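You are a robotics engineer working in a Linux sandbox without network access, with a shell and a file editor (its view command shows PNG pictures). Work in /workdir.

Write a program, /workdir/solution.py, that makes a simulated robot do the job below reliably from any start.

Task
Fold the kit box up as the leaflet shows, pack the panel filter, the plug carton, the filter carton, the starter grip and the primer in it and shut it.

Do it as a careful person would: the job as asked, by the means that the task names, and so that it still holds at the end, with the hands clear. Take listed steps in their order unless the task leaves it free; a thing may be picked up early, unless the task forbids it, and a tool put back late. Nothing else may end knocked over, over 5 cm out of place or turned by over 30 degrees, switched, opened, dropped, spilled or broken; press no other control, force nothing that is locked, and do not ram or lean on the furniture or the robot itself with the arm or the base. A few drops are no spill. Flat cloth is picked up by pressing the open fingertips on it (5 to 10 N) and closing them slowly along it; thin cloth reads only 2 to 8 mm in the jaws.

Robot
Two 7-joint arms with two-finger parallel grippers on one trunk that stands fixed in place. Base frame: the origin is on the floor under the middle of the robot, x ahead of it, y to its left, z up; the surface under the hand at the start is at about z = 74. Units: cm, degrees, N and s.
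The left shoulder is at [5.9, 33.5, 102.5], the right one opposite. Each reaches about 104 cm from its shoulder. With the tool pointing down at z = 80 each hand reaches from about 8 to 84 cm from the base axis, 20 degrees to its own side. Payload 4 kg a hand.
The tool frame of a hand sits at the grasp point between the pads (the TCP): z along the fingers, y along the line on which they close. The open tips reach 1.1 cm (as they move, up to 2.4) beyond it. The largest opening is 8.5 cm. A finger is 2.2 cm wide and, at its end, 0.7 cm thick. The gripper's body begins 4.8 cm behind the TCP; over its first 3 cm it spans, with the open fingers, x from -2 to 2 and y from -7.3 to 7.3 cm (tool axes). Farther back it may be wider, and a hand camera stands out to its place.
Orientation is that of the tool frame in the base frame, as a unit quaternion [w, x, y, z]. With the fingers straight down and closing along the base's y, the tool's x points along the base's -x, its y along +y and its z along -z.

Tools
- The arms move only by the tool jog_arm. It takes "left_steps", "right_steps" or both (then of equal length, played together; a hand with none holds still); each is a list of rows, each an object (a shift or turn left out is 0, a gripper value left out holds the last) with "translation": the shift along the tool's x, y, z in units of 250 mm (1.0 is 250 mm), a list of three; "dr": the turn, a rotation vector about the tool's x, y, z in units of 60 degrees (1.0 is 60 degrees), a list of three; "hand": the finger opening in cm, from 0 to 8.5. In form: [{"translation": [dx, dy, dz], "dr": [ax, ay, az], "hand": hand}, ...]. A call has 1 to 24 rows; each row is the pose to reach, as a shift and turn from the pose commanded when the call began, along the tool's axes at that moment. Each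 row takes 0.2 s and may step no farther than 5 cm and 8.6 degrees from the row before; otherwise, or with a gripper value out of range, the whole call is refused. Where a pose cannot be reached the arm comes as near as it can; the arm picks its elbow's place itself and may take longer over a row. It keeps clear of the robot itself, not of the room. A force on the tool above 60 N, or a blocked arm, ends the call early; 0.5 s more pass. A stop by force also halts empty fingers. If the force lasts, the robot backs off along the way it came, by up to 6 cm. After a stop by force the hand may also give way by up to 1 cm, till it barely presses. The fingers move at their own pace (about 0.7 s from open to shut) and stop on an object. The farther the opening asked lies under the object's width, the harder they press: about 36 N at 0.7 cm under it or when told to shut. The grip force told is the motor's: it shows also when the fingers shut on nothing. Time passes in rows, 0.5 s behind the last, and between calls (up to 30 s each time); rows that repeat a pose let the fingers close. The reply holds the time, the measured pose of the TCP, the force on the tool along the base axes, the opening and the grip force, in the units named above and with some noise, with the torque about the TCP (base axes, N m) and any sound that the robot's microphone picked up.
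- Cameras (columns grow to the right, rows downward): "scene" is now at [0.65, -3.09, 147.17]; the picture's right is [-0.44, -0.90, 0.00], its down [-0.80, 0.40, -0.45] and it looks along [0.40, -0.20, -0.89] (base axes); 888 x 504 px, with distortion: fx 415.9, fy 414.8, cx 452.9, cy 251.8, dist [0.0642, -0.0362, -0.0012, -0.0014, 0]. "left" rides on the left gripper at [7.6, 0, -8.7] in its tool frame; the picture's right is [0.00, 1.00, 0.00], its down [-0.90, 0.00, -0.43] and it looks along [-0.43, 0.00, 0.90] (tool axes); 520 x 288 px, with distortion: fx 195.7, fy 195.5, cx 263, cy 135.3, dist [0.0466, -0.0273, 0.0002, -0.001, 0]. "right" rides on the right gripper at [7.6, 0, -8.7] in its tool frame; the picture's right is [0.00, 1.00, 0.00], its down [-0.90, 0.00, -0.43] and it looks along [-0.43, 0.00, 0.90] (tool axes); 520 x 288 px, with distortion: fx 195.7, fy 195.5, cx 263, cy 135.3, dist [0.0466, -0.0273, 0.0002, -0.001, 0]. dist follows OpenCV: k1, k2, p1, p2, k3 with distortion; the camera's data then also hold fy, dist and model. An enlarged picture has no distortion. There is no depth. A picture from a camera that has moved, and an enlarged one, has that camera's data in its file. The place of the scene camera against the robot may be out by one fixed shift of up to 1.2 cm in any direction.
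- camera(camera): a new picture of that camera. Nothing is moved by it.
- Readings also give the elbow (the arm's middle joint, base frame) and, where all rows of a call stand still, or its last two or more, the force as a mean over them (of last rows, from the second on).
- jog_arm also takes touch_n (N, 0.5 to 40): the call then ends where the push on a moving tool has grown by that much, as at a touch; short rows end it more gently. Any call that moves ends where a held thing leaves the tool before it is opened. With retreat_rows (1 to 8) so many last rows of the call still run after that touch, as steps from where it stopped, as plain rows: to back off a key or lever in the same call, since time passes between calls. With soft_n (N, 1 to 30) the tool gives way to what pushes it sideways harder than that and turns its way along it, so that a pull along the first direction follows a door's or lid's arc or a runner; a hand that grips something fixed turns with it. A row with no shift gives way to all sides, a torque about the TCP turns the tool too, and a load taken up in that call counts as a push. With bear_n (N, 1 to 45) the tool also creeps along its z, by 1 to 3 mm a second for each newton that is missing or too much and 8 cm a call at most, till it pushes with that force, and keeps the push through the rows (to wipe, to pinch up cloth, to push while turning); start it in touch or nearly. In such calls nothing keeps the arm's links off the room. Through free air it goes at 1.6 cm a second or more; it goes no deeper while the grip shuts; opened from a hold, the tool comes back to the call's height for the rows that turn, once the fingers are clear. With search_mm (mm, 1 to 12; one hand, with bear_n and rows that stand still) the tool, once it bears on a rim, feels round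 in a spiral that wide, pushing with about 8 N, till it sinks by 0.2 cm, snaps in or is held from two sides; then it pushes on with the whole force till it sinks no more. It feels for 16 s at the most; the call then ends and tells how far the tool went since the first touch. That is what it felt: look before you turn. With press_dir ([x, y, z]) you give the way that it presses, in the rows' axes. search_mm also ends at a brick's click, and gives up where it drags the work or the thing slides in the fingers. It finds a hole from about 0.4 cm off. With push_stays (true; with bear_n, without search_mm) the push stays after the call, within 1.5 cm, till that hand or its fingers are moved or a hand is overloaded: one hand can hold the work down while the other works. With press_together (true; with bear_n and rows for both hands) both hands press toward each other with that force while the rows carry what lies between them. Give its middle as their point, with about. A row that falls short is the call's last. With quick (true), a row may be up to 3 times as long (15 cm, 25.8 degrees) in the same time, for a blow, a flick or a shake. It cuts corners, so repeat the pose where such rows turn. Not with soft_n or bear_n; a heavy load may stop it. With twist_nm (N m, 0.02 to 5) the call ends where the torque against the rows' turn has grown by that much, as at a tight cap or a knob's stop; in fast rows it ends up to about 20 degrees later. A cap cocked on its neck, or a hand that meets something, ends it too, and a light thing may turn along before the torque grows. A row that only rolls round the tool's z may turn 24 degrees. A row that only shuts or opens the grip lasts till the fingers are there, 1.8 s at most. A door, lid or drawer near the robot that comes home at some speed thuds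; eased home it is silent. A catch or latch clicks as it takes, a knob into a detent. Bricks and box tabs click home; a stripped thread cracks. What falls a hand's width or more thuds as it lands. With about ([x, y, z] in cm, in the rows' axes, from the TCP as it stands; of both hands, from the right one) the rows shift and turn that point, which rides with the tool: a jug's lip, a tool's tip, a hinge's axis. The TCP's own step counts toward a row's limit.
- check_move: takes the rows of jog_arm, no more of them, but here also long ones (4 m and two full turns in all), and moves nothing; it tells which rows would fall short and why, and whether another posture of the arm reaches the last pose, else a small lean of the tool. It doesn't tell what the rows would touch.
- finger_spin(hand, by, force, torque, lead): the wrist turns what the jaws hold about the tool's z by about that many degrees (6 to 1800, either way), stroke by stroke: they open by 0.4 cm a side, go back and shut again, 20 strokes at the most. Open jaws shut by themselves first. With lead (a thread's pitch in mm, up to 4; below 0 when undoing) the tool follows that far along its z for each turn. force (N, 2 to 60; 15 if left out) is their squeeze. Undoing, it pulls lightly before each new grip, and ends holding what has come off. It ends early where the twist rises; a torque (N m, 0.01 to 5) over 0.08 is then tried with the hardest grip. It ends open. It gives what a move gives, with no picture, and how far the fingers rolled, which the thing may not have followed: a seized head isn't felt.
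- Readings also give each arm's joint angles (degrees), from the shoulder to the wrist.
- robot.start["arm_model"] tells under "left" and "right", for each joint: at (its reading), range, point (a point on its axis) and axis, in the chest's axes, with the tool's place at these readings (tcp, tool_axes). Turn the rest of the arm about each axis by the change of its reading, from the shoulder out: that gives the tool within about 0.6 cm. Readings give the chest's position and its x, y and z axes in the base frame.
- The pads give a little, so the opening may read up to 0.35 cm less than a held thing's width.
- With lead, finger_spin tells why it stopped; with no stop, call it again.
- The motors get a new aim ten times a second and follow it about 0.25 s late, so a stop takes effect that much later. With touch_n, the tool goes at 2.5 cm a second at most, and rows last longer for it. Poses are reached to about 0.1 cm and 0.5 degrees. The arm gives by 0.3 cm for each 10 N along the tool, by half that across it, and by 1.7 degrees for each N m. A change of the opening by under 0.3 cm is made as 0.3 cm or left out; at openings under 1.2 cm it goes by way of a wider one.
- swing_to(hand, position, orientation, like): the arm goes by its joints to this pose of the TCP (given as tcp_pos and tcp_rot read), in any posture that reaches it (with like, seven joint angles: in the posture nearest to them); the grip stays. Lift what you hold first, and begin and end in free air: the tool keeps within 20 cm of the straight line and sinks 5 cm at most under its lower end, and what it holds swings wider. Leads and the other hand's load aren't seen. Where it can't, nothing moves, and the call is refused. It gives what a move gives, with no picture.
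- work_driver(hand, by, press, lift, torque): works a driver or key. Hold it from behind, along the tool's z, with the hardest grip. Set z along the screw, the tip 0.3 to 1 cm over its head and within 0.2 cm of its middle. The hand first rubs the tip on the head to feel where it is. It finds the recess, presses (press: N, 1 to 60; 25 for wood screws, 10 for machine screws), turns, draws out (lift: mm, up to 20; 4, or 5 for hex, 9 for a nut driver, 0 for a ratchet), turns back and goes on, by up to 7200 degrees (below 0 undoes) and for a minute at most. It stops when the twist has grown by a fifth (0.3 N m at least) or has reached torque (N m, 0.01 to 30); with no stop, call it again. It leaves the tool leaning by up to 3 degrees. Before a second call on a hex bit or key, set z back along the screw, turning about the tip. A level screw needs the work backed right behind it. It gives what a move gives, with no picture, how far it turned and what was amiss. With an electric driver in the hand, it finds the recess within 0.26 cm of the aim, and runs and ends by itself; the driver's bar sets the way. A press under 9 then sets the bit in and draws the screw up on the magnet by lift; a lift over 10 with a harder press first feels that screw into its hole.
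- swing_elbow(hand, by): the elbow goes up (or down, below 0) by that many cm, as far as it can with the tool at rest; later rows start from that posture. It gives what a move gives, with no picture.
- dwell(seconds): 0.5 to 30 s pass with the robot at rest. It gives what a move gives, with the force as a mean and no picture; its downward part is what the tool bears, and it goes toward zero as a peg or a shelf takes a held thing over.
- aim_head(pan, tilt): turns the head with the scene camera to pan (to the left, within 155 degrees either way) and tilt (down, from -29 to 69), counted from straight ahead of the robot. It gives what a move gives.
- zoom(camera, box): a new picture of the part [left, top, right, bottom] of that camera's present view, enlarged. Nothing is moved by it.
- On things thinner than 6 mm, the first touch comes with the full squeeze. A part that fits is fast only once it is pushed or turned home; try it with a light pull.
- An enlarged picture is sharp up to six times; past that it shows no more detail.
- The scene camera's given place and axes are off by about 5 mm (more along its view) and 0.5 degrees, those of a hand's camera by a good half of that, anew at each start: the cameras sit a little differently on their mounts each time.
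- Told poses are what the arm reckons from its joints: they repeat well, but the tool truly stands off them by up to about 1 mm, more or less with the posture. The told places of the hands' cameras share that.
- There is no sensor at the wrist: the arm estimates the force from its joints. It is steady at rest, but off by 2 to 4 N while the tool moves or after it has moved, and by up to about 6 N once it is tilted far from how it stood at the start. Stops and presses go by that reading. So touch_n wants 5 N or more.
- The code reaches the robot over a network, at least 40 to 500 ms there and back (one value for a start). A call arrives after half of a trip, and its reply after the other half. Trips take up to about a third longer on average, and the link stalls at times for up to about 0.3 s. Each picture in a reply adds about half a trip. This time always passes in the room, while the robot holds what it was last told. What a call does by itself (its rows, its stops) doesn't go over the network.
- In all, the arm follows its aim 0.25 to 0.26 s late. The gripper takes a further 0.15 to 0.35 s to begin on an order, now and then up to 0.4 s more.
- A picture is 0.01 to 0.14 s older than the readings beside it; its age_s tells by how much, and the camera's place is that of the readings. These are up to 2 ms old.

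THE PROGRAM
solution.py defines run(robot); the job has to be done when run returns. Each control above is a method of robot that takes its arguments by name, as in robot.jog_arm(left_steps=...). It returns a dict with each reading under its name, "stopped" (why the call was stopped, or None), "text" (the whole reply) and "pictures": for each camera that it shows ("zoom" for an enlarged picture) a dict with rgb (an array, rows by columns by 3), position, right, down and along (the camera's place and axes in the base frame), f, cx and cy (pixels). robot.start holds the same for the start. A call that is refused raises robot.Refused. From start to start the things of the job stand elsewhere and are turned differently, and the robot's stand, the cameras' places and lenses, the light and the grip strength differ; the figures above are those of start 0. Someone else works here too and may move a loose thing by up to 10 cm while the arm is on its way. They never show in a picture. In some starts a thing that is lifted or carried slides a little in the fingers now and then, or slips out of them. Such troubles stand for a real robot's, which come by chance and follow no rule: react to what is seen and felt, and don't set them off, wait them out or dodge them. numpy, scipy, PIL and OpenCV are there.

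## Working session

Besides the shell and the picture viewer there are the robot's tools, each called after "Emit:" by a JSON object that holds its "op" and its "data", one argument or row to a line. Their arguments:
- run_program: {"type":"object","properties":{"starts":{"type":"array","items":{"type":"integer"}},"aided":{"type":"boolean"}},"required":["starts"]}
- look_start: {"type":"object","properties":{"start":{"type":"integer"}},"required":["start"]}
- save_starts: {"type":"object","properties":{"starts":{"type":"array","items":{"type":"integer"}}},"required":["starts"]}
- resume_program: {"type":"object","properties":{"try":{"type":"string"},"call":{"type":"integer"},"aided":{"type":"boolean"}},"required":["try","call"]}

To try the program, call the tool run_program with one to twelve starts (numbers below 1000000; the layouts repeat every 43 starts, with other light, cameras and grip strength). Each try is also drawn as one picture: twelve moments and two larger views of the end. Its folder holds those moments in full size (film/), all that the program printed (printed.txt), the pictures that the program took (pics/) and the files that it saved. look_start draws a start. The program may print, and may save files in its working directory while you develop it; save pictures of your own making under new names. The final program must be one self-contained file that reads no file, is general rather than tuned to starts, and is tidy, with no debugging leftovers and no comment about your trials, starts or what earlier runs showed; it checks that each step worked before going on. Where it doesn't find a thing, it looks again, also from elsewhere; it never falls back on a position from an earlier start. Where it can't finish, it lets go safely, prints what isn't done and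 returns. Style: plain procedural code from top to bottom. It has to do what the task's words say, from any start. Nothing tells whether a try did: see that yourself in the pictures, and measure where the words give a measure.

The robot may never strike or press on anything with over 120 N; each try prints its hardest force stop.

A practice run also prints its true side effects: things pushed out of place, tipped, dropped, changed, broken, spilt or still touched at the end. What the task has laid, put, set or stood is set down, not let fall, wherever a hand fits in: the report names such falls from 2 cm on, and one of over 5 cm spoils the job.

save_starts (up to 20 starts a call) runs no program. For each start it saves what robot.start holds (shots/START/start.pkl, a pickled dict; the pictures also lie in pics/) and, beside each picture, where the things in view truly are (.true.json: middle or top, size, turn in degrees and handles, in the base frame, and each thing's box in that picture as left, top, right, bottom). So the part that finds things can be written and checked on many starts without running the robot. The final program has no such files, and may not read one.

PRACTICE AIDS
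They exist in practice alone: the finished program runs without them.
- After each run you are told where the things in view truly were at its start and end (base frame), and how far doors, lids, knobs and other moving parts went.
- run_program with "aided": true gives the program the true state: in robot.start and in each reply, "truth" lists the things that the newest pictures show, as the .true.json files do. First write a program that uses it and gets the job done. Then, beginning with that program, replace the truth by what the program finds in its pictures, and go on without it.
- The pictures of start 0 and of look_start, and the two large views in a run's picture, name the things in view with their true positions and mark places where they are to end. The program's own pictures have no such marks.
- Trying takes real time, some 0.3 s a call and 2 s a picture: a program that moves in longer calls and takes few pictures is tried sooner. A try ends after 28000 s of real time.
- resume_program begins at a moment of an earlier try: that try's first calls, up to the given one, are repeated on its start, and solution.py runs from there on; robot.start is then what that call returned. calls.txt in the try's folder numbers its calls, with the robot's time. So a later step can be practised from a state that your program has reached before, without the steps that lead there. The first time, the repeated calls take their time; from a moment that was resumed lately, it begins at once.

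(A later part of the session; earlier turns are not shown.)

```bash
cd /workdir && sed -n 1,470p solution.py
```

```text
"""Fold the kit box, pack the five parts in it and shut it.

A model of the blank's panels is fitted to the pictures, both to find the box and to see how far each
fold stands; the parts are found by colour and shape. One hand pins the card down while the other
folds. The steps are listed at the end: each checks its result and is tried again if that fails.

Lengths are in cm, angles in degrees and forces in N. The box frame has its origin on the table
under the middle of the box's floor, X to the right, Y towards the lid and Z up.
"""
import re
from functools import partial
from itertools import product

import cv2
import numpy as np
from scipy.ndimage import binary_fill_holes, map_coordinates, maximum_filter1d
from scipy.optimize import least_squares
from scipy.spatial import cKDTree
from scipy.spatial.distance import cdist
from scipy.spatial.transform import Rotation

TABLE = 74.0
CARD = 0.3
MIDDLE = 5.8  # Y of the flat blank's middle
SIDE = {'left': -1, 'right': 1}
OTHER = {'left': 'right', 'right': 'left'}
USUAL_JOINTS = [-65, 25, -40, 100, 15, 60, 65]


def mirrored(half):
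    return half + [(-x, y) for x, y in half[::-1]]


# Panel: (parent, a point on its crease, the crease's direction, its outline in the flat blank).
PANELS = {
    'floor': (None, (0, 0), (1, 0), mirrored([(9.65, -7.17), (9.65, 7.15)])),
    'front wall': ('floor', (0, -7.17), (-1, 0), mirrored([(9.75, -7.17), (9.75, -12.09)])),
    'wall top': ('front wall', (0, -12.09), (-1, 0), mirrored([(9.35, -12.09), (9.35, -12.73)])),
    'inner wall': ('wall top', (0, -12.73), (-1, 0), mirrored(
        [(3.5, -17.45), (3.7, -17.8), (6.8, -17.8), (7.0, -17.45), (9.05, -17.45), (9.35, -12.73)])),
    'back wall': ('floor', (0, 7.15), (1, 0), mirrored([(9.62, 7.15), (9.62, 12.05)])),
    'lid': ('back wall', (0, 12.05), (1, 0), mirrored([(9.18, 12.05), (9.18, 25.31)])),
    'flap': ('lid', (0, 25.31), (1, 0), mirrored([(8.65, 25.31), (7.55, 29.45)])),
}
RIGHT_PANELS = {
    'side': ('floor', (9.65, 0), (0, -1), [(9.65, -6.82), (14.55, -6.82), (14.55, 6.82), (9.65, 6.82)]),
    'front ear': ('side', (0, -6.82), (-1, 0),
                  [(9.95, -6.82), (14.35, -6.82), (14.35, -10.75), (13.35, -12.75), (9.95, -12.75)]),
    'back ear': ('side', (0, 6.82), (1, 0),
                 [(9.95, 6.82), (14.35, 6.82), (14.35, 10.45), (13.35, 12.45), (9.95, 12.45)]),
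    'wing': ('lid', (9.18, 0), (0, -1), [(9.18, 12.65), (10.2, 12.8), (11.3, 13.7), (12.4, 15.2),
                                         (13.3, 17.1), (13.3, 23.1), (9.18, 24.7)]),
}
PANELS.update({
    f'{hand} {name}': (f'{hand} side' if parent == 'side' else parent, (s * px, py), (ax, s * ay),
                       [(s * x, y) for x, y in outline])
    for hand, s in SIDE.items()
    for name, (parent, (px, py), (ax, ay), outline) in RIGHT_PANELS.items()})

# Part: its length, width and height as it lies.
PARTS = {'panel filter': (7.0, 4.8, 2.0), 'plug carton': (8.0, 2.2, 2.2), 'filter carton': (6.2, 3.0, 2.2),
         'starter grip': (6.8, 3.2, 1.8), 'primer': (2.8, 2.8, 2.2)}

# Part: where it goes in the box (X, Y, direction of its length), in the order of packing.
SLOTS = {'panel filter': (-5.0, -1.5, 90), 'plug carton': (3.6, 3.6, 0), 'filter carton': (5.8, -1.6, 90),
         'starter grip': (0.85, -1.5, 90), 'primer': (-5.0, 3.9, 90)}

# What each stage of the work needs round the box; all but 'front' also count mirrored.
#   spots:  rectangles (X, X, Y, Y) on the table that the fingers need free
#   wrists: the places that the wrists of the leading and of the helping hand must reach
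#   balls:  room (X, Y, Z, radius) that the hands or the blank take up, to be kept off the leaflet
#   front:  (Y, least distance from the table's edge, least distance ahead of the robot)
STAGES = {
    'first side': {'spots': [(14, 16.3, -1.2, 1.2)],
                   'wrists': ([(12, 0, 34.5)], [(20, 0, 29)]),
                   'balls': [(0, 0, 10, 10)],
                   'front': (-17.8, 0, 0)},
    'turning': {'spots': [(0, 9, -19, 30.6)],
                'wrists': ([(0, 17, 36)], []),
                'balls': [(0, MIDDLE, 0, 28)],
                'front': (MIDDLE, 20, 46)},
    'walls': {'spots': [(14, 16.5, -1.2, 1.2), (0, 1.2, -19.4, -17)],
              'wrists': ([(9, 13, 34.5), (0, -26.2, 32)], [(9, 13, 34.5)]),
              'balls': [(17, 9, 14, 12), (24, 0, 30, 13)],
              'front': (-17.8, 0, 34)},
    'lid': {'spots': [(13, 15.3, 18.8, 21.2), (0, 2.7, 29, 31.4), (0, 12, -10, 7)],
            'wrists': ([(14.5, 20, 38), (1.5, 30.5, 38)], [(14.5, 20, 38)]),
            'balls': [(13, 22, 12, 12), (20, 20, 30, 8), (24, -6, 26, 12)],
            'front': (-7.3, -2, 33)},
    'shutting': {'spots': [(0, 12, -10, 7), (0, 11, 7, 25)],
                 'wrists': ([(14, 26.5, 47)], [(28.6, -17, 28)]),
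                 'balls': [(8, 26, 28, 12), (24, -8, 24, 13)],
                 'front': (-7.3, 4, 36)},
}

# What is known so far: the robot's last readings, the commanded poses, the cameras' mount errors,
# the table's colour in each camera, the box's pose and folds, and the places of the other things.
known = {}


# ---------------------------------------------------------------- geometry

def unit(v):
    v = np.asarray(v, float)
    return v / np.linalg.norm(v, axis=-1, keepdims=True)


def between(start, goal, t):
    return np.asarray(start) + t * (np.asarray(goal) - start)


def cos(a):
    return np.cos(np.radians(a))


def sin(a):
    return np.sin(np.radians(a))


def rot(axis, angle):
    return Rotation.from_rotvec(unit(axis) * angle, degrees=True).as_matrix()


def frame(position, axes=np.eye(3)):
    pose = np.eye(4)
    pose[:3, :3], pose[:3, 3] = axes, position
    return pose


def raised(pose, by):
    return frame(pose[:3, 3] + [0, 0, by], pose[:3, :3])


def carry(pose, points):
    return np.asarray(points, float) @ pose[:3, :3].T + pose[:3, 3]


def on_table(place):
    """The frame of a place (x, y, yaw) on the table."""
    return frame([place[0], place[1], TABLE], rot([0, 0, 1], place[2]))


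def turned(place, by):
    """A place of the box, turned about the flat blank's middle."""
    x, y, _ = carry(on_table(place), [0, MIDDLE, 0] - rot([0, 0, 1], by) @ [0, MIDDLE, 0])
    return np.array([x, y, place[2] + by])


def crease(name, angle):
    """The turn of a panel about its crease."""
    _, point, direction, _ = PANELS[name]
    point, turn = np.array([*point, CARD / 2]), rot([*direction, 0], angle)
    return frame(point - turn @ point, turn)


def panel_frames(place, folds):
    """Where each panel of the flat blank goes; with 'tipped' the tray is raised instead of the lid."""
    frames = {None: on_table(place)}
    if folds.get('tipped'):
        frames[None] = frames[None] @ crease('back wall', -folds['back wall'])
    for name, (parent, *_) in PANELS.items():
        frames[name] = frames[parent] @ crease(name, folds[name]) if folds.get(name) else frames[parent]
    return frames


def around(outline, step):
    """Points along a closed outline, and the outline's direction at each."""
    corners = np.array(outline, float)
    points, directions = [], []
    for a, b in zip(corners, np.roll(corners, -1, 0)):
        count = max(1, round(np.linalg.norm(b - a) / step))
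        points += [a + (b - a) * (i + 0.5) / count for i in range(count)]
        directions += [unit(b - a)] * count
    return np.array(points), np.array(directions)


def at_height(points, z):
    return np.column_stack([points, np.full(len(points), z)])


RIMS = {name: around(panel[3], 0.6) for name, panel in PANELS.items()}


def balls_along(a, b, radius):
    centres = np.linspace(a, b, 2 + int(2 * np.linalg.norm(np.subtract(a, b)) / radius))
    return at_height(centres, radius)


def reach(width):
    """How far the fingertips stand beyond the TCP at this opening."""
    return np.sqrt(5.715 ** 2 - (width / 2 - 0.5) ** 2) - 3.315


def finger_balls(width):
    """Balls (x, y, z, radius; tool frame) that stand for the fingers and their links."""
    h, end = width / 2, reach(width)
    chains = [((h + 0.65, end - 0.6), (h + 0.65, end - 4.2), 0.5, 0.65),
              ((h + 0.8, end - 4.5), (h + 2.5, end - 5.2), 1.1, 0.7), ((h + 2.3, end - 5.3), (4.9, -6.8), 0.5, 1.2)]
    return np.vstack([balls_along((p * x, q * a[0], a[1]), (p * x, q * b[0], b[1]), radius)
                      for a, b, x, radius in chains for p in (-1, 1) for q in (-1, 1)])


# The gripper's body, the wrist and the camera, likewise.
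HAND_BALLS = np.vstack([balls_along((0, -2, -7), (0, 2, -7), 2.3),
                        balls_along((0, 0, -11.5), (0, 0, -31), 4.6),
                        balls_along((7.8, 0, -10.2), (5, 0, -13), 2.5),
                        balls_along((5, -2.5, -16), (5, 2.5, -16), 2.7)])


def shoulder(hand):
    return np.array([5.9, -33.5 * SIDE[hand], 102.5])


# ---------------------------------------------------------------- readings

def note(reply):
    """Keep a reply's readings, and count the clicks of the box's tabs."""
    if 'left_tcp_pos' in reply:
        known['reading'] = reply
        known['clicks'] += sum(line.count('click') for line in reply['text'].splitlines() if line.startswith('heard'))
    return reply


def measured(hand):
    w, x, y, z = known['reading'][hand + '_tcp_rot']
    return frame(known['reading'][hand + '_tcp_pos'], Rotation.from_quat([x, y, z, w]).as_matrix())


def opening(hand):
    return float(np.clip(known['reading'][hand + '_grip_width'], 0, 8.5))


def squeeze(hand):
    return known['reading'][hand + '_finger_force']


def force(hand):
    """The force on a hand, along the box's axes."""
    return on_table(known['box'])[:3, :3].T @ known['reading'][hand + '_contact_force']


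def fingertip(hand):
    """Where the middle between a hand's fingertips is, in the box frame."""
    return carry(np.linalg.inv(on_table(known['box'])) @ measured(hand), [0, 0, reach(opening(hand))])


# ---------------------------------------------------------------- pictures

def placed(picture, error):
    """The picture with its camera's place corrected by a mount error (shift and turn, own axes)."""
    axes = unit([picture['right'], picture['down'], picture['along']]).T
    return {**picture, 'eye': picture['position'] + axes @ error[:3],
            'axes': axes @ Rotation.from_rotvec(error[3:6], degrees=True).as_matrix()}


def project(picture, points):
    local = (np.asarray(points, float) - picture['eye']) @ picture['axes']
    depth = np.maximum(local[..., 2], 0.5)
    x, y = local[..., 0] / depth, local[..., 1] / depth
    if picture.get('dist') is not None:
        k1, k2, p1, p2, k3 = picture['dist']
        r2 = np.minimum(x * x + y * y, 2.6)
        gain = 1 + k1 * r2 + k2 * r2 ** 2 + k3 * r2 ** 3
        x, y = (x * gain + 2 * p1 * x * y + p2 * (r2 + 2 * x * x),
                y * gain + 2 * p2 * x * y + p1 * (r2 + 2 * y * y))
    return np.stack([picture['cx'] + picture['f'] * x, picture['cy'] + picture.get('fy', picture['f']) * y], -1)


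def sample(layer, pixels, outside=0.0):
    return map_coordinates(np.asarray(layer, np.float32), [pixels[..., 1], pixels[..., 0]], order=1, cval=outside)


def painted(picture, polygons):
    """A mask of these polygons in space as the picture would show them."""
    mask = np.zeros(picture['rgb'].shape[:2], np.uint8)
    for polygon in polygons:
        cv2.fillPoly(mask, [np.round(np.clip(project(picture, polygon), -4e3, 4e3) * 8).astype(np.int32)], 1, shift=3)
    return mask


def hidden_by_arms(picture):
    """A mask of the arms, each taken as a chain of balls."""
    mask = np.zeros(picture['rgb'].shape[:2], np.uint8)
    for hand in SIDE:
        tool, elbow = measured(hand), known['reading'][hand + '_elbow']
        balls = finger_balls(opening(hand))
        if picture['camera'] != hand:
            arm = np.vstack([balls_along(carry(tool, [0, 0, -31]), elbow, 7), balls_along(elbow, shoulder(hand), 7)])
            balls = np.vstack([balls, HAND_BALLS, np.column_stack([carry(np.linalg.inv(tool), arm[:, :3]), arm[:, 3]])])
        centres = carry(tool, balls[:, :3])
        depths = (centres - picture['eye']) @ picture['axes'][:, 2]
        for pixel, depth, radius in zip(project(picture, centres), depths, balls[:, 3] * 1.1 + 0.3):
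            if depth > radius:
                cv2.circle(mask, tuple(int(v) for v in pixel), int(radius * picture['f'] / depth), 1, -1)
    return mask > 0


def prepared(picture, camera):
    """Add the camera's corrected place, what the arms hide, and the colours against the table's."""
    picture = {**placed(picture, known['mounts'][camera]), 'camera': camera}
    picture['hidden'] = hidden_by_arms(picture)
    logs = np.log(cv2.GaussianBlur(picture['rgb'].astype(np.float32), (0, 0), 0.7) + 4)
    if camera not in known['greys']:
        bench = at_height(around([(35, -45), (85, -45), (85, 45), (35, 45)], 2)[0], TABLE)
        seen = logs[(painted(picture, [bench]) > 0) & ~picture['hidden']]
        warmth = seen[:, 0] - seen[:, 2]
        known['greys'][camera] = np.median(seen[warmth < np.percentile(warmth, 15) + 0.2], 0)
    logs = logs - known['greys'][camera]
    picture['warmth'] = logs[..., 0] - logs[..., 2]
    picture['green'] = logs[..., 1] - (logs[..., 0] + logs[..., 2]) / 2
    picture['light'] = logs.mean(-1)
    picture['card'] = np.clip((picture['warmth'] - 0.08) / 0.24, 0, 1) * (picture['warmth'] < 0.8)
    return picture


def look(camera):
    reply = note(known['robot'].camera(camera=camera))
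    known['views'][camera] = {key: value for key, value in reply['pictures'][camera].items() if key != 'rgb'}
    return prepared(reply['pictures'][camera], camera)


def look_closer(points):
    """An enlarged picture from the scene camera that holds these points."""
    view = known['views']['scene']
    pixels = project(placed(view, known['mounts']['scene']), points)
    middle = (pixels.max(0) + pixels.min(0)) / 2
    half = max(np.ptp(pixels[:, 0]) / 1.76, np.ptp(pixels[:, 1])) / 2 * np.array([1.76, 1])
    low, high = np.maximum(middle - half, 0), np.minimum(middle + half, known['scene size'])
    reply = note(known['robot'].zoom(camera='scene', box=[int(v) for v in (*low, *high)]))
    return prepared(reply['pictures']['zoom'], 'scene')


def shadow_of(picture, points, z):
    """The places (x, y) on the level plane z that the camera sees in line with these points."""
    rays = np.asarray(points) - picture['eye']
    return (picture['eye'] + rays * (z - picture['eye'][2]) / rays[:, 2:])[:, :2]


def top_view(picture, layer, xs, ys, z):
    """A layer of the picture laid out on the level plane z; rows run along x, columns along y."""
    grid = np.stack(np.broadcast_arrays(xs[:, None], ys[None, :], z), -1)
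    return sample(layer, project(picture, grid))


# ---------------------------------------------------------------- finding the box

def in_box(place):
    """A place on the table, told in the box frame."""
    return np.append(carry(np.linalg.inv(on_table(known['box'])), [*place[:2], TABLE])[:2], place[2] - known['box'][2])


def squared():
    """The box's axes that point most nearly to the robot's right, ahead and up."""
    return rot([0, 0, 1], -90 * round((known['box'][2] + 90) / 90))


def slot_of(name):
    x, y, direction = SLOTS[name]
    return np.append(carry(on_table(known['box']), [x, y, 0])[:2], known['box'][2] + direction)


def box_faces(place, folds):
    frames = panel_frames(place, folds)
    faces = []
    for name, panel in PANELS.items():
        low, high = (carry(frames[name], at_height(panel[3], z)) for z in (0, CARD))
        faces += [low, high] + [[low[i - 1], low[i], high[i], high[i - 1]] for i in range(len(low))]
    return faces


def card_votes(picture):
    """For each pixel 1 if it shows card, -1 if it does not, and 0 if an arm hides it."""
    return np.where(picture['hidden'], 0, 2 * picture['card'] - 1).astype(np.float32)


def search_box(picture, folds, yaws):
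    """The place at which the box's shadow figure covers the most card and the least else."""
    step, half = 0.4, 90
    xs, ys = np.arange(-6, 116, step), np.arange(-76, 76, step)
    votes = top_view(picture, card_votes(picture), xs, ys, TABLE)
    around_here = known.get('box', (50, 0))
    best = (-np.inf, None)
    for yaw in yaws:
        figure = np.zeros((2 * half + 1, 2 * half + 1), np.uint8)
        for face in box_faces([*around_here[:2], yaw], folds):
            corners = shadow_of(picture, face, TABLE)
            cv2.fillPoly(figure, [np.round((corners - around_here[:2]) / step + half)[:, ::-1].astype(np.int32)], 1)
        fringe = cv2.dilate(figure, np.ones((9, 9), np.uint8))
        scores = cv2.matchTemplate(votes, 2 * figure.astype(np.float32) - fringe, cv2.TM_CCORR)
        i, j = np.unravel_index(scores.argmax(), scores.shape)
        if scores[i, j] > best[0]:
            best = (scores[i, j], np.array([xs[i + half], ys[j + half], (yaw + 270) % 360 - 270]))
    return best[1]


def edge_marks(picture, place, folds, span):
    """Pair the box's outer edges with the card's edges in the picture, up to span cm away.

    Gives the panels, the points on them, the pixels found, the edges' normals, and the share of
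    the edges in view that was found.
    """
    frames = panel_frames(place, folds)
    figure = cv2.morphologyEx(painted(picture, box_faces(place, folds)), cv2.MORPH_CLOSE, np.ones((3, 3)))
    names, points, pixels, normals = [], [], [], []
    for name, (rim, directions) in RIMS.items():
        low, high = (project(picture, carry(frames[name], at_height(rim, z))) for z in (0, CARD))
        ahead = project(picture, carry(frames[name], at_height(rim + 0.1 * directions, 0))) - low
        for turn in (1, -1):
            normal = turn * unit(ahead[:, ::-1] * [1, -1] + 1e-9)
            upper = ((high - low) * normal).sum(1) > 0
            names += [name] * len(rim)
            points.append(at_height(rim, upper * CARD))
            pixels.append(np.where(upper[:, None], high, low))
            normals.append(normal)
    names, points, pixels, normals = np.array(names), np.vstack(points), np.vstack(pixels), np.vstack(normals)
    scale = picture['f'] / np.linalg.norm(frames[None][:3, 3] - picture['eye'])
    steps = np.arange(-round(2 * span * scale) - 6, round(2 * span * scale) + 7) / 2
    lines = pixels[:, None] + steps[:, None] * normals[:, None]
    model = sample(figure, lines)
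    outer = (model[:, steps >= 1.5].max(1) < 0.5) & (model[:, steps <= -1.5].min(1) > 0.5)
    outer &= sample(picture['hidden'], lines, 1).max(1) == 0
    card = sample(picture['card'], lines)
    offsets = (card.sum(1) - len(steps) / 2) / 2
    mismatch = np.abs(card - (steps < offsets[:, None])).sum(1) / 2
    found = outer & (card[:, :3].min(1) > 0.7) & (card[:, -3:].max(1) < 0.3) & (mismatch < 1.5 + 0.1 * span * scale)
    pixels = pixels + offsets[:, None] * normals
    return names[found], points[found], pixels[found], normals[found], found.sum() / max(outer.sum(), 1)


def edge_errors(picture, place, folds, marks):
    names, points, pixels, normals, _ = marks
    frames = panel_frames(place, folds)
    spots = np.zeros_like(points)
    for name in set(names):
        spots[names == name] = carry(frames[name], points[names == name])
    return ((project(picture, spots) - pixels) * normals).sum(1)


def calibrate(pictures, place):
    """Fit the flat blank's place and the three cameras' mount errors to all these pictures at once."""
    cameras = list(known['mounts'])
    doubts = np.array([[0.8 if camera == 'scene' else 0.3] * 3 + [0.5 if camera == 'scene' else 0.3] * 3 + [1]
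                       for camera in cameras])

    def corrected(values):
        errors = dict(zip(cameras, values[3:].reshape(doubts.shape)))
        return [(placed(p, errors[p['camera']]), errors[p['camera']][6]) for p in pictures]

    def misfit(values):
        errors = [edge_errors(p, values[:3], {}, m) + blur for (p, blur), m in zip(corrected(values), marks)]
        return np.concatenate(errors + [values[3:] / doubts.ravel()])

    values = np.r_[place, np.zeros(doubts.size)]
    for span in (4, 3, 2, 1, 0.5, 0.4):
        marks = [edge_marks(p, values[:3], {}, span) for p, _ in corrected(values)]
        values = least_squares(misfit, values, loss='soft_l1').x
    if min(m[4] for m in marks) < 0.7 or np.median(np.abs(misfit(values))) > 0.6:
        raise RuntimeError('the pictures of the blank do not agree')
    known['box'] = values[:3]
    known['mounts'] = dict(zip(cameras, values[3:].reshape(doubts.shape)[:, :6]))


def fit_box(picture, place, folds):
    """Refine the box's place; the folds that are not flat may give a little. Also tells how well it fits."""
    loose = [name for name, angle in folds.items() if angle]
    start = values = np.r_[place, [folds[name] for name in loose]]
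    doubts = np.r_[1, 1, 4, np.full(len(loose), 1.5)]

    def bent(values):
        return {**folds, **dict(zip(loose, values[3:]))}
```

```bash
cd /workdir && sed -n 471,900p solution.py
```

```text
    def misfit(values):
        return np.append(edge_errors(picture, values[:3], bent(values), marks), (values - start) / doubts)

    for span in (1.5, 0.8, 0.4):
        marks = edge_marks(picture, values[:3], bent(values), span)
        values = least_squares(misfit, values, loss='soft_l1', x_scale=doubts, max_nfev=8).x
    return values[:3], marks[4] * min(1, len(marks[0]) / 40)


def fold_scores(picture, name, choices):
    """How well each choice of folds explains the card's outline and a panel's dark cut edges."""
    middle = carry(panel_frames(known['box'], known['folds'])[name], [*np.mean(PANELS[name][3], 0), 0])
    scale = picture['f'] / np.linalg.norm(middle - picture['eye'])
    size = 2 * round(0.35 * scale) + 1
    cuts = cv2.morphologyEx(picture['light'].astype(np.float32), cv2.MORPH_BLACKHAT, np.ones((size, size)))
    cuts = cv2.GaussianBlur(np.minimum(cuts, 0.5) * ~picture['hidden'] * (picture['card'] > 0.5), (0, 0), 0.1 * scale)
    votes = card_votes(picture)
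    scores = []
    for choice in choices:
        folds = {**known['folds'], **choice}
        rim = carry(panel_frames(known['box'], folds)[name], at_height(RIMS[name][0], CARD / 2))
        scores.append((votes * painted(picture, box_faces(known['box'], folds))).sum() / scale ** 2
                      + 2 * sample(cuts, project(picture, rim)).sum())
    return np.array(scores)


def fit_folds(pictures, name, choices):
    known['folds'].update(choices[sum(fold_scores(picture, name, choices) for picture in pictures).argmax()])
    return known['folds'][name]


def fold_angle(pictures, name, low, high):
    """How far a panel stands in these pictures; it is also remembered."""
    return fit_folds(pictures, name, [{name: angle} for angle in range(low, high + 1, 2)])


def box_points(margin=0.0, place=None):
    """Points all over the box, and as far round it as the margin."""
    frames = panel_frames(known['box'] if place is None else place, known['folds'])
    points = np.vstack([carry(frames[name], at_height(between(rim.mean(0), rim[::skip], size), CARD / 2))
                        for name, (rim, _) in RIMS.items() for size, skip in ((1, 1), (0.66, 3), (0.33, 6))])
    shifts = {(dx, dy, 0) for dx in (-margin, margin) for dy in (-margin, margin)}
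    return np.vstack([points + shift for shift in shifts])


def locate_box():
    """Measure where the box is now, with a hand's camera if an arm hides it. Gives the scene camera's picture."""
    picture = look_closer(box_points(4))
    place, fit = fit_box(picture, known['box'], known['folds'])
    for hand in SIDE:
        if fit < 0.5 and np.linalg.norm(measured(hand)[:2, 3] - known['box'][:2]) < 22:
            place, fit = fit_box(look(hand), known['box'], known['folds'])
    for span, enough in ((45, 0.5), (120, 0.4)):
        if fit < enough:
            place = search_box(look('scene'), known['folds'], known['box'][2] + np.arange(-span, span + 1, 3))
            picture = look_closer(box_points(4, place))
            place, fit = fit_box(picture, place, known['folds'])
    if fit < 0.4:
        raise RuntimeError('the box is not seen as it should be')
    known['box'] = place
    known['parts'].update({name: slot_of(name) for name in known['packed']})
    return picture




# ---------------------------------------------------------------- finding the parts and the leaflet

def floor_under(place):
    """How far above the table a thing rests at this place: on the table, on the box's floor or on a packed part."""
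    for name in known['packed']:
        spot = carry(np.linalg.inv(on_table(slot_of(name))), [*place[:2], TABLE])
        if place is not known['parts'][name] and (np.abs(spot[:2]) < np.array(PARTS[name][:2]) / 2).all():
            return CARD + PARTS[name][2]
    x, y, _ = in_box(place)
    return CARD if abs(x) < 9.5 and abs(y) < 7 else 0.0


def part_points(name, place=None):
    """Points on the top and on the sides of a part."""
    place = known['parts'][name] if place is None else place
    length, width, height = PARTS[name]
    outline = around(mirrored([(length / 2, -width / 2), (length / 2, width / 2)]), 0.4)[0]
    if name == 'primer':
        outline = 1.3 * unit(outline)
    points = np.vstack([at_height(outline * size, z) for size, z in ((1, 1), (1, height), (0.5, height))])
    return carry(on_table(place), points + [0, 0, floor_under(place)])


def ray_hits(picture, pixels, z):
    """Where the rays through these pixels meet the level plane z."""
    lens = np.array([[picture['f'], 0, picture['cx']], [0, picture.get('fy', picture['f']), picture['cy']], [0, 0, 1]])
    dist = np.array(picture['dist'] if picture.get('dist') is not None else np.zeros(5), float)
    flat = cv2.undistortPoints(np.asarray(pixels, float).reshape(-1, 1, 2), lens, dist)[:, 0]
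    rays = at_height(flat, 1) @ picture['axes'].T
    return picture['eye'] + rays * (z - picture['eye'][2]) / np.minimum(rays[:, 2:], -0.05)


def block(x0, x1, y0, y1, z0, z1, bevel=0.0):
    corners = np.array([(x, y, z) for x in (x0, x1) for y in (y0, y1) for z in (z0, z1)])
    inward = bevel * np.sign(corners.mean(0) - corners)
    return np.vstack([corners + inward * keep for keep in 1 - np.eye(3)])


def round_body(rings):
    return np.array([(r * cos(a), r * sin(a), z) for a in range(0, 360, 20) for r, z in rings])


def part_pieces(name):
    """The coloured shape of a part, as convex pieces about the middle of its foot."""
    length, width, height = PARTS[name]
    if name == 'primer':
        return [round_body([(1.15, 0.3), (1.15, 1.05), (1.0, 1.6), (0.6, 2.02), (0, 2.15)])]
    if name == 'starter grip':
        return [block(-3.4, 3.4, -0.2, 1.6, 0, height, 0.3), block(-0.75, 0.75, -1.6, 0, 0.1, height - 0.1, 0.3)]
    return [block(-length / 2, length / 2, -width / 2, width / 2, 0, height)]


def postures(name):
    """The shapes that a part may show: as it lies and, once it has got lost, also tipped over."""
    tipped = {'primer': [round_body([(1.35 * sin(a), 1.35 * (1 + cos(a))) for a in range(0, 181, 20)])],
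              'starter grip': [block(-3.4, 3.4, -0.9, 0.9, 0, 1.8, 0.3), block(-0.75, 0.75, -0.8, 0.8, 1, 3.2, 0.3)],
              'filter carton': [block(-3.1, 3.1, -1.1, 1.1, 0, 3.0)]}
    return [part_pieces(name), tipped[name]] if name in tipped and name in known['lost'] else [part_pieces(name)]


def close_to(mask, size):
    """The pixels on and round the solid patches of a mask."""
    solid = cv2.morphologyEx(mask.astype(np.uint8), cv2.MORPH_OPEN, np.ones((3, 3)))
    return cv2.dilate(solid, np.ones((size, size))) > 0


def part_masks(picture, name):
    """Where the picture has a part's colour, judged more and less strictly. A tipped primer shows its grey foot."""
    warmth, green, light = picture['warmth'], picture['green'], picture['light']
    if name == 'plug carton':
        return [(warmth < -least) & (green < 0.2) for least in (0.4, 0.22)]
    if name == 'filter carton':
        return [(green > least) & (warmth < 0.3) for least in (0.3, 0.17)]
    red = (warmth > 0.5) & (green < -0.27 * warmth) & (green < -0.2)
    orange = [(warmth > least) & (green < -0.03) & ~close_to(red, 7) for least in (0.62, 0.45, 0.3)]
    if name == 'panel filter':
        return orange
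    in_filter = binary_fill_holes(cv2.dilate(orange[0].astype(np.uint8), np.ones((3, 3))))
    greys = [(np.abs(warmth) < tint) & (np.abs(green) < 0.15) & (light < most) & ~in_filter
             for tint, most in ((0.25, -0.2), (0.25, -0.35), (0.25, -0.5), (0.6, -0.6))]
    if name == 'starter grip':
        return greys
    others = [ring for other in known['parts'] if other != name for ring in np.split(part_points(other), 3)]
    return [red | grey & (painted(picture, others) == 0) for grey in greys if name in known['lost']] + [red]


def fit_part(picture, name, corners, contour, z):
    """The place that gives a part with these corners this outline in the picture, and how well the two overlap."""
    directions = np.array([(cos(a), sin(a)) for a in range(0, 360, 10)]).T
    extents = (contour @ directions).max(0)

    def seen(place):
        return project(picture, carry(on_table(place), corners) + [0, 0, z])

    def errors(values):
        return np.append((seen(values) @ directions).max(0) + values[3] - extents, values[3])

    spots = ray_hits(picture, contour, TABLE + z + PARTS[name][2] / 2)[:, :2]
    fits = [least_squares(errors, [*spots.mean(0), yaw, 0], x_scale=[1, 1, 10, 1], max_nfev=15)
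            for yaw in ((0,) if name == 'primer' else (0, 45, 90, 135))]
    place = min(fits, key=lambda fit: fit.cost).x[:3]
    blob, model = (cv2.fillPoly(np.zeros(picture['light'].shape, np.uint8), [cv2.convexHull(outline)], 1)
                   for outline in (contour, np.round(seen(place)).astype(np.int32)))
    return place, (blob & model).sum() / (blob | model).sum()


def fit_grip(picture, spot, z):
    """The place near a spot at which the starter grip's outline lies best on sharp steps to dark grey, and how well.

    Shadows can be as dark as the grip, but their edges are soft.
    """
    step, half, level = 0.12, 42, TABLE + z + 0.9
    xs, ys = (v + step * np.arange(-half - 25, half + 26) for v in spot)
    dark = top_view(picture, np.any(part_masks(picture, 'starter grip'), 0) & ~picture['hidden'], xs, ys, level)
    shade = top_view(picture, picture['light'] + 2 * (z > 0) * picture['warmth'], xs, ys, level)
    slopes = np.dstack(np.gradient(shade, step))
    slopes /= np.hypot(np.linalg.norm(slopes, axis=2, keepdims=True), 0.4)

    def best_at(pieces, yaw):
        figure = np.zeros((2 * half + 1, 2 * half + 1), np.float32)
        for piece in pieces:
            corners = shadow_of(picture, carry(on_table([*spot, yaw]), piece + [0, 0, z]), level)
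            cells = np.round(8 * ((corners - spot) / step + half))[:, ::-1].astype(np.int32)
            cv2.fillPoly(figure, [cv2.convexHull(cells)], 1, shift=3)
        edges = np.dstack(np.gradient(-cv2.GaussianBlur(figure, (0, 0), 0.8)))
        scores = (cv2.matchTemplate(slopes, edges, cv2.TM_CCORR) / np.linalg.norm(edges, axis=2).sum()
                  * cv2.matchTemplate(dark, figure, cv2.TM_CCORR) / figure.sum())
        i, j = np.unravel_index(scores.argmax(), scores.shape)
        return np.array([xs[i + half], ys[j + half], yaw]), scores[i, j]

    fits = [best_at(pieces, yaw) for pieces in postures('starter grip') for yaw in range(0, 360, 4)]
    return max(fits, key=lambda fit: fit[1])


def outlines(picture, name):
    """The outlines of the patches that have a part's colour and are in full view."""
    blind = cv2.dilate(picture['hidden'].astype(np.uint8), np.ones((3, 3)), borderValue=1)
    for mask in part_masks(picture, name):
        mask = (mask & ~picture['hidden']).astype(np.uint8)
        if name in ('starter grip', 'primer'):
            mask = cv2.morphologyEx(mask, cv2.MORPH_OPEN, np.ones((3, 3)))
        mask = cv2.morphologyEx(mask, cv2.MORPH_CLOSE, np.ones((5, 5)))
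        for contour in cv2.findContours(mask, cv2.RETR_LIST, cv2.CHAIN_APPROX_NONE)[0]:
            if len(contour) >= 16 and blind[contour[:, 0, 1], contour[:, 0, 0]].mean() < 0.05:
                yield contour[:, 0]


def find_part(picture, name):
    """The place (x, y, yaw) of a part that lies in full view on the table or in the box, or None.

    A poorer match will do where the part was last seen, and round the spot where it got lost.
    """
    length, width, height = PARTS[name]
    fits, patches = [], {}
    for contour in outlines(picture, name):
        spots = ray_hits(picture, contour, TABLE + height / 2)[:, :2]
        area = cv2.contourArea(cv2.convexHull(spots.astype(np.float32)))
        x, y = spots.mean(0)
        if 0.3 < area / (length * width) < 3.5 and known['edge'] - 1 < x < 95 and abs(y) < 60:
            if name == 'starter grip':
                patches[round(x / 2), round(y / 2)] = (x, y)
            else:
                fits += [fit_part(picture, name, body, contour, floor_under([x, y, 0])) for body, in postures(name)]
    fits += [fit_grip(picture, spot, floor_under([*spot, 0])) for spot in patches.values()]
    likely = [(known[kind][name][:2], radius) for kind, radius in (('parts', 2), ('lost', 15)) if name in known[kind]]
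    fits = [(place, match + 0.15 * any(np.linalg.norm(place[:2] - spot) < radius for spot, radius in likely))
            for place, match in fits]
    return max(fits + [(None, 0.72)], key=lambda fit: fit[1])[0]


def find_leaflet(picture):
    """Points on the standing leaflet, raised from the line on which its white face meets the table."""
    xs, ys = np.arange(30, 110, 0.5), np.arange(-65, 65, 0.5)
    white = (picture['light'] > 0.25) & (np.abs(picture['warmth']) < 0.25) & ~picture['hidden']
    mask = (top_view(picture, white, xs, ys, TABLE) > 0.5).astype(np.uint8)
    mask = binary_fill_holes(cv2.morphologyEx(mask, cv2.MORPH_CLOSE, np.ones((7, 7)))).astype(np.uint8)
    mask = cv2.morphologyEx(mask, cv2.MORPH_OPEN, np.ones((3, 3)))
    points = [np.array([[200.0, 0, TABLE]])]
    for contour in cv2.findContours(mask, cv2.RETR_EXTERNAL, cv2.CHAIN_APPROX_NONE)[0]:
        hull = cv2.approxPolyDP(cv2.convexHull(contour), 2, True)[:, 0]
        if cv2.contourArea(hull) < 600:
            continue
        corners = np.column_stack([xs[hull[:, 1]], ys[hull[:, 0]]])
        for a, b in zip(corners, np.roll(corners, -1, 0)):
            inward = unit((b - a)[::-1] * [1, -1])
            inward *= np.sign(inward @ (corners.mean(0) - a))
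            if inward[0] > 0.7 and np.linalg.norm(b - a) > 10:
                for depth in np.r_[0:7:0.4, 7:20:0.8]:
                    height = min(29, 4.3 * depth, 2.3 * (20 - depth))
                    points.append(at_height(np.linspace(a, b, 25) + depth * inward, TABLE + height))
    return np.vstack(points)


def find_table_edge(picture):
    """How far ahead the table begins: the farthest step up in brightness in front of the work."""
    xs = np.arange(15, 42, 0.25)
    table = np.where(picture['card'] > 0.3, 0, picture['light'])
    light = np.median(top_view(picture, table, xs, np.arange(-35.0, 35), TABLE), 1)
    steps = np.flatnonzero(light[3:] - light[:-3] > 0.25)
    return xs[steps.max() + 1] if len(steps) else xs[0]


# ---------------------------------------------------------------- moving the hands

def lean(right=0.0, back=0.0, camera=(0, 1, 0)):
    """Tool axes that point down and by these angles towards +X and +Y, with the camera on the given side."""
    z = unit([sin(right) / cos(right), sin(back) / cos(back), -1])
    x = unit(camera - z * (z @ camera))
    return np.column_stack([x, np.cross(z, x), z])


def tip(point, axes, width=0.0, place=None):
    """The TCP's pose that puts the fingertips at a point of the box frame (or of another place's frame)."""
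    return on_table(known['box'] if place is None else place) @ frame(point - axes[:, 2] * reach(width), axes)


def rows_between(starts, goals, step, turn):
    """Poses from the starts to the goals, equally many for each hand and none too far from the last."""
    shifts = {hand: goals[hand][:3, 3] - starts[hand][:3, 3] for hand in goals}
    turns = {hand: Rotation.from_matrix(starts[hand][:3, :3].T @ goals[hand][:3, :3]).as_rotvec() for hand in goals}
    count = max(int(np.ceil(max(np.linalg.norm(shifts[hand]) / step, np.degrees(np.linalg.norm(turns[hand])) / turn,
                                0.5) - 1e-6)) for hand in goals)
    return [{hand: frame(starts[hand][:3, 3] + shifts[hand] * t,
                         starts[hand][:3, :3] @ Rotation.from_rotvec(turns[hand] * t).as_matrix()) for hand in goals}
            for t in np.arange(1, count + 1) / count]


def jog_row(start, pose, width):
    change = np.linalg.inv(start) @ pose
    row = {'translation': (change[:3, 3] / 25).tolist(),
           'dr': (Rotation.from_matrix(change[:3, :3]).as_rotvec(degrees=True) / 60).tolist()}
    return row if width is None else {**row, 'hand': float(width)}


def move_both(paths, step=3.0, turn=8.0, hold=0, **options):
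    """Move hands along their paths, lists of poses or of (pose, opening), and stay at the end for hold rows.

    Tells whether a touch or the loss of a carried part ended the move.
    """
    aims = known['aims']
    rows, last = [], dict(aims)
    for i in range(max(len(path) for path in paths.values())):
        stops = {hand: path[min(i, len(path) - 1)] for hand, path in paths.items()}
        stops = {hand: stop if isinstance(stop, tuple) else (stop, None) for hand, stop in stops.items()}
        goals = {hand: stop[0] for hand, stop in stops.items()}
        rows += [{hand: (row[hand], stops[hand][1]) for hand in row} for row in rows_between(last, goals, step, turn)]
        last = goals
    rows += rows[-1:] * hold
    for first in range(0, len(rows), 24):
        batch = rows[first:first + 24]
        steps = {hand + '_steps': [jog_row(aims[hand], *row[hand]) for row in batch] for hand in paths}
        reply = note(known['robot'].jog_arm(**steps, **options))
        aims.update({hand: batch[-1][hand][0] for hand in paths})
        if reply['stopped'] or 'out of reach' in reply['text']:
            resting = {hand: [aims[hand]] for hand in SIDE
                       if reply['stopped'] and hand not in paths and hand not in known['holding']}
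            aims.update({hand: measured(hand) for hand in (*paths, *resting)})
            lost = re.search(r'row (\d+).*left the tool', reply['text'])
            if lost and not known['carried']:
                # Only card has slid off a finger: the other hand presses again, and the move goes on.
                if resting:
                    move_both(resting, step=0.6, hold=1)
                rest = rows[min(first + int(lost[1]), len(rows) - 1):]
                return move_both({hand: [row[hand] for row in rest] for hand in paths}, step, turn, **options)
            if lost or (reply['stopped'] and 'touch_n' in options):
                return True
            raise RuntimeError(reply['stopped'] or 'a pose is out of reach')
    return False


def move(hand, path, **options):
    return move_both({hand: path}, **options)


def grip(hand, width, hold=1):
    move(hand, [(known['aims'][hand], width)], hold=hold)


def heading(hand, axes):
    """The camera's side in the base frame: 0 towards the robot, 90 inward, 180 away, 270 outward."""
    x = axes[:, 0] - axes[2, 0] / (axes[2, 2] - 1) * (axes[:, 2] - [0, 0, 1])
    return (SIDE[hand] * (180 - np.degrees(np.arctan2(x[1], x[0]))) + 35) % 360 - 35


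def headed(hand, angle, z=(0, 0, -1)):
    """Tool axes along z with the camera at this heading."""
    z = unit(z)
    x = np.array([-cos(angle), SIDE[hand] * sin(angle), 0])
    x = x - (x @ z) / (1 - z[2]) * (z - [0, 0, 1])
    return np.column_stack([x, np.cross(z, x), z])


def clearance(things, pose, width):
    """How far a hand in this pose keeps off a tree of points."""
    balls = np.vstack([finger_balls(width), HAND_BALLS])
    return (things.query(carry(pose, balls[:, :3]), distance_upper_bound=12)[0] - balls[:, 3]).min()


def off_leaflet(poses):
    """The first of these poses in which a hand keeps well off the leaflet, else the one that keeps farthest off."""
    leaflet = cKDTree(known['leaflet'])
    return max(poses, key=lambda pose: min(6, clearance(leaflet, pose, 8.5)))


def headroom(pose, things):
    """How far a hand in this pose has to rise to pass over these points."""
    balls = np.vstack([finger_balls(0), finger_balls(8.5), HAND_BALLS])
    centres, radii = carry(pose, balls[:, :3]), balls[:, 3:] + 1.5
    below = cdist(centres[:, :2], things[:, :2]) < radii
    return np.max(below * (things[:, 2] + radii - centres[:, 2:]), initial=0)


def flight(hand, goal, height=9):
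    """A path up to at least this height above the table, across and over the box, and down to the goal.

    The hand turns the way that does not wind the wrist up, at the end that is farther from the leaflet.
    """
    start = known['aims'][hand]
    ends = np.array([[*pose[:2, 3], max(pose[2, 3], TABLE + height)] for pose in (start, goal)])
    first, last = (heading(hand, pose[:3, :3]) for pose in (start, goal))
    room = cKDTree(known['leaflet']).query(ends)[0]
    turning = [0, 1] if room.min() > 18 else [0.5, 1] if room[0] < room[1] else [0, 0.5]
    count = max(2, int(np.linalg.norm(ends[1] - ends[0]) / 4) + 1, int(abs(last - first) / 7.5) + 1)
    path = []
    for t in np.arange(count + 1) / count:
        u = np.interp(t, turning, [0, 1])
        axes = headed(hand, between(first, last, u), between(start[:3, 2], goal[:3, 2], u))
        path.append(frame(between(*ends, t), axes))
    things = box_points()[::2] if 'box' in known else np.zeros((0, 3))
    rises = maximum_filter1d([headroom(pose, things) for pose in path], 3)
    return [raised(pose, rise) for pose, rise in zip(path, rises)] + [goal]


def travel(hand, goal, width=None, height=9, hold=1):
    """Take a hand through free air to a pose; later moves are reckoned from where it has truly come to rest."""
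    path = flight(hand, goal, height)
    move(hand, path[:1] + [(pose, width) for pose in path[1:]], step=4.5, hold=hold)
    known['aims'][hand] = measured(hand)


def beside_box(hand):
    axes = headed(hand, np.clip(heading(hand, known['aims'][hand][:3, :3]), 90, 250))
    place = carry(on_table(known['box']), squared() @ [SIDE[hand] * 24, -6, 18])
    return off_leaflet([frame(place - [nearer, 0, 0], axes) for nearer in range(0, 21, 4)])


def beside_table(hand):
    axes = headed(hand, np.clip(heading(hand, known['aims'][hand][:3, :3]), 90, 180))
    return off_leaflet([frame([x, -53 * SIDE[hand], TABLE + 21], axes) for x in (41, 37, 33)])


def unwind(hand):
    """Swing an arm beside the table into its usual posture: elbow up and a little out, wrist mid-way."""
    pose = frame([38, -53 * SIDE[hand], TABLE + 26], headed(hand, 135))
    x, y, z, w = Rotation.from_matrix(pose[:3, :3]).as_quat()
    note(known['robot'].swing_to(hand=hand, position=pose[:3, 3].tolist(), orientation=[w, x, y, z], like=USUAL_JOINTS))
    known['aims'][hand] = measured(hand)


def park(*hands, where=beside_box):
    """Lift these hands off the work and take them out of the way and out of the picture."""
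    move_both({hand: flight(hand, where(hand), 11) for hand in hands}, step=4.5, hold=1)
    for hand in hands:
```

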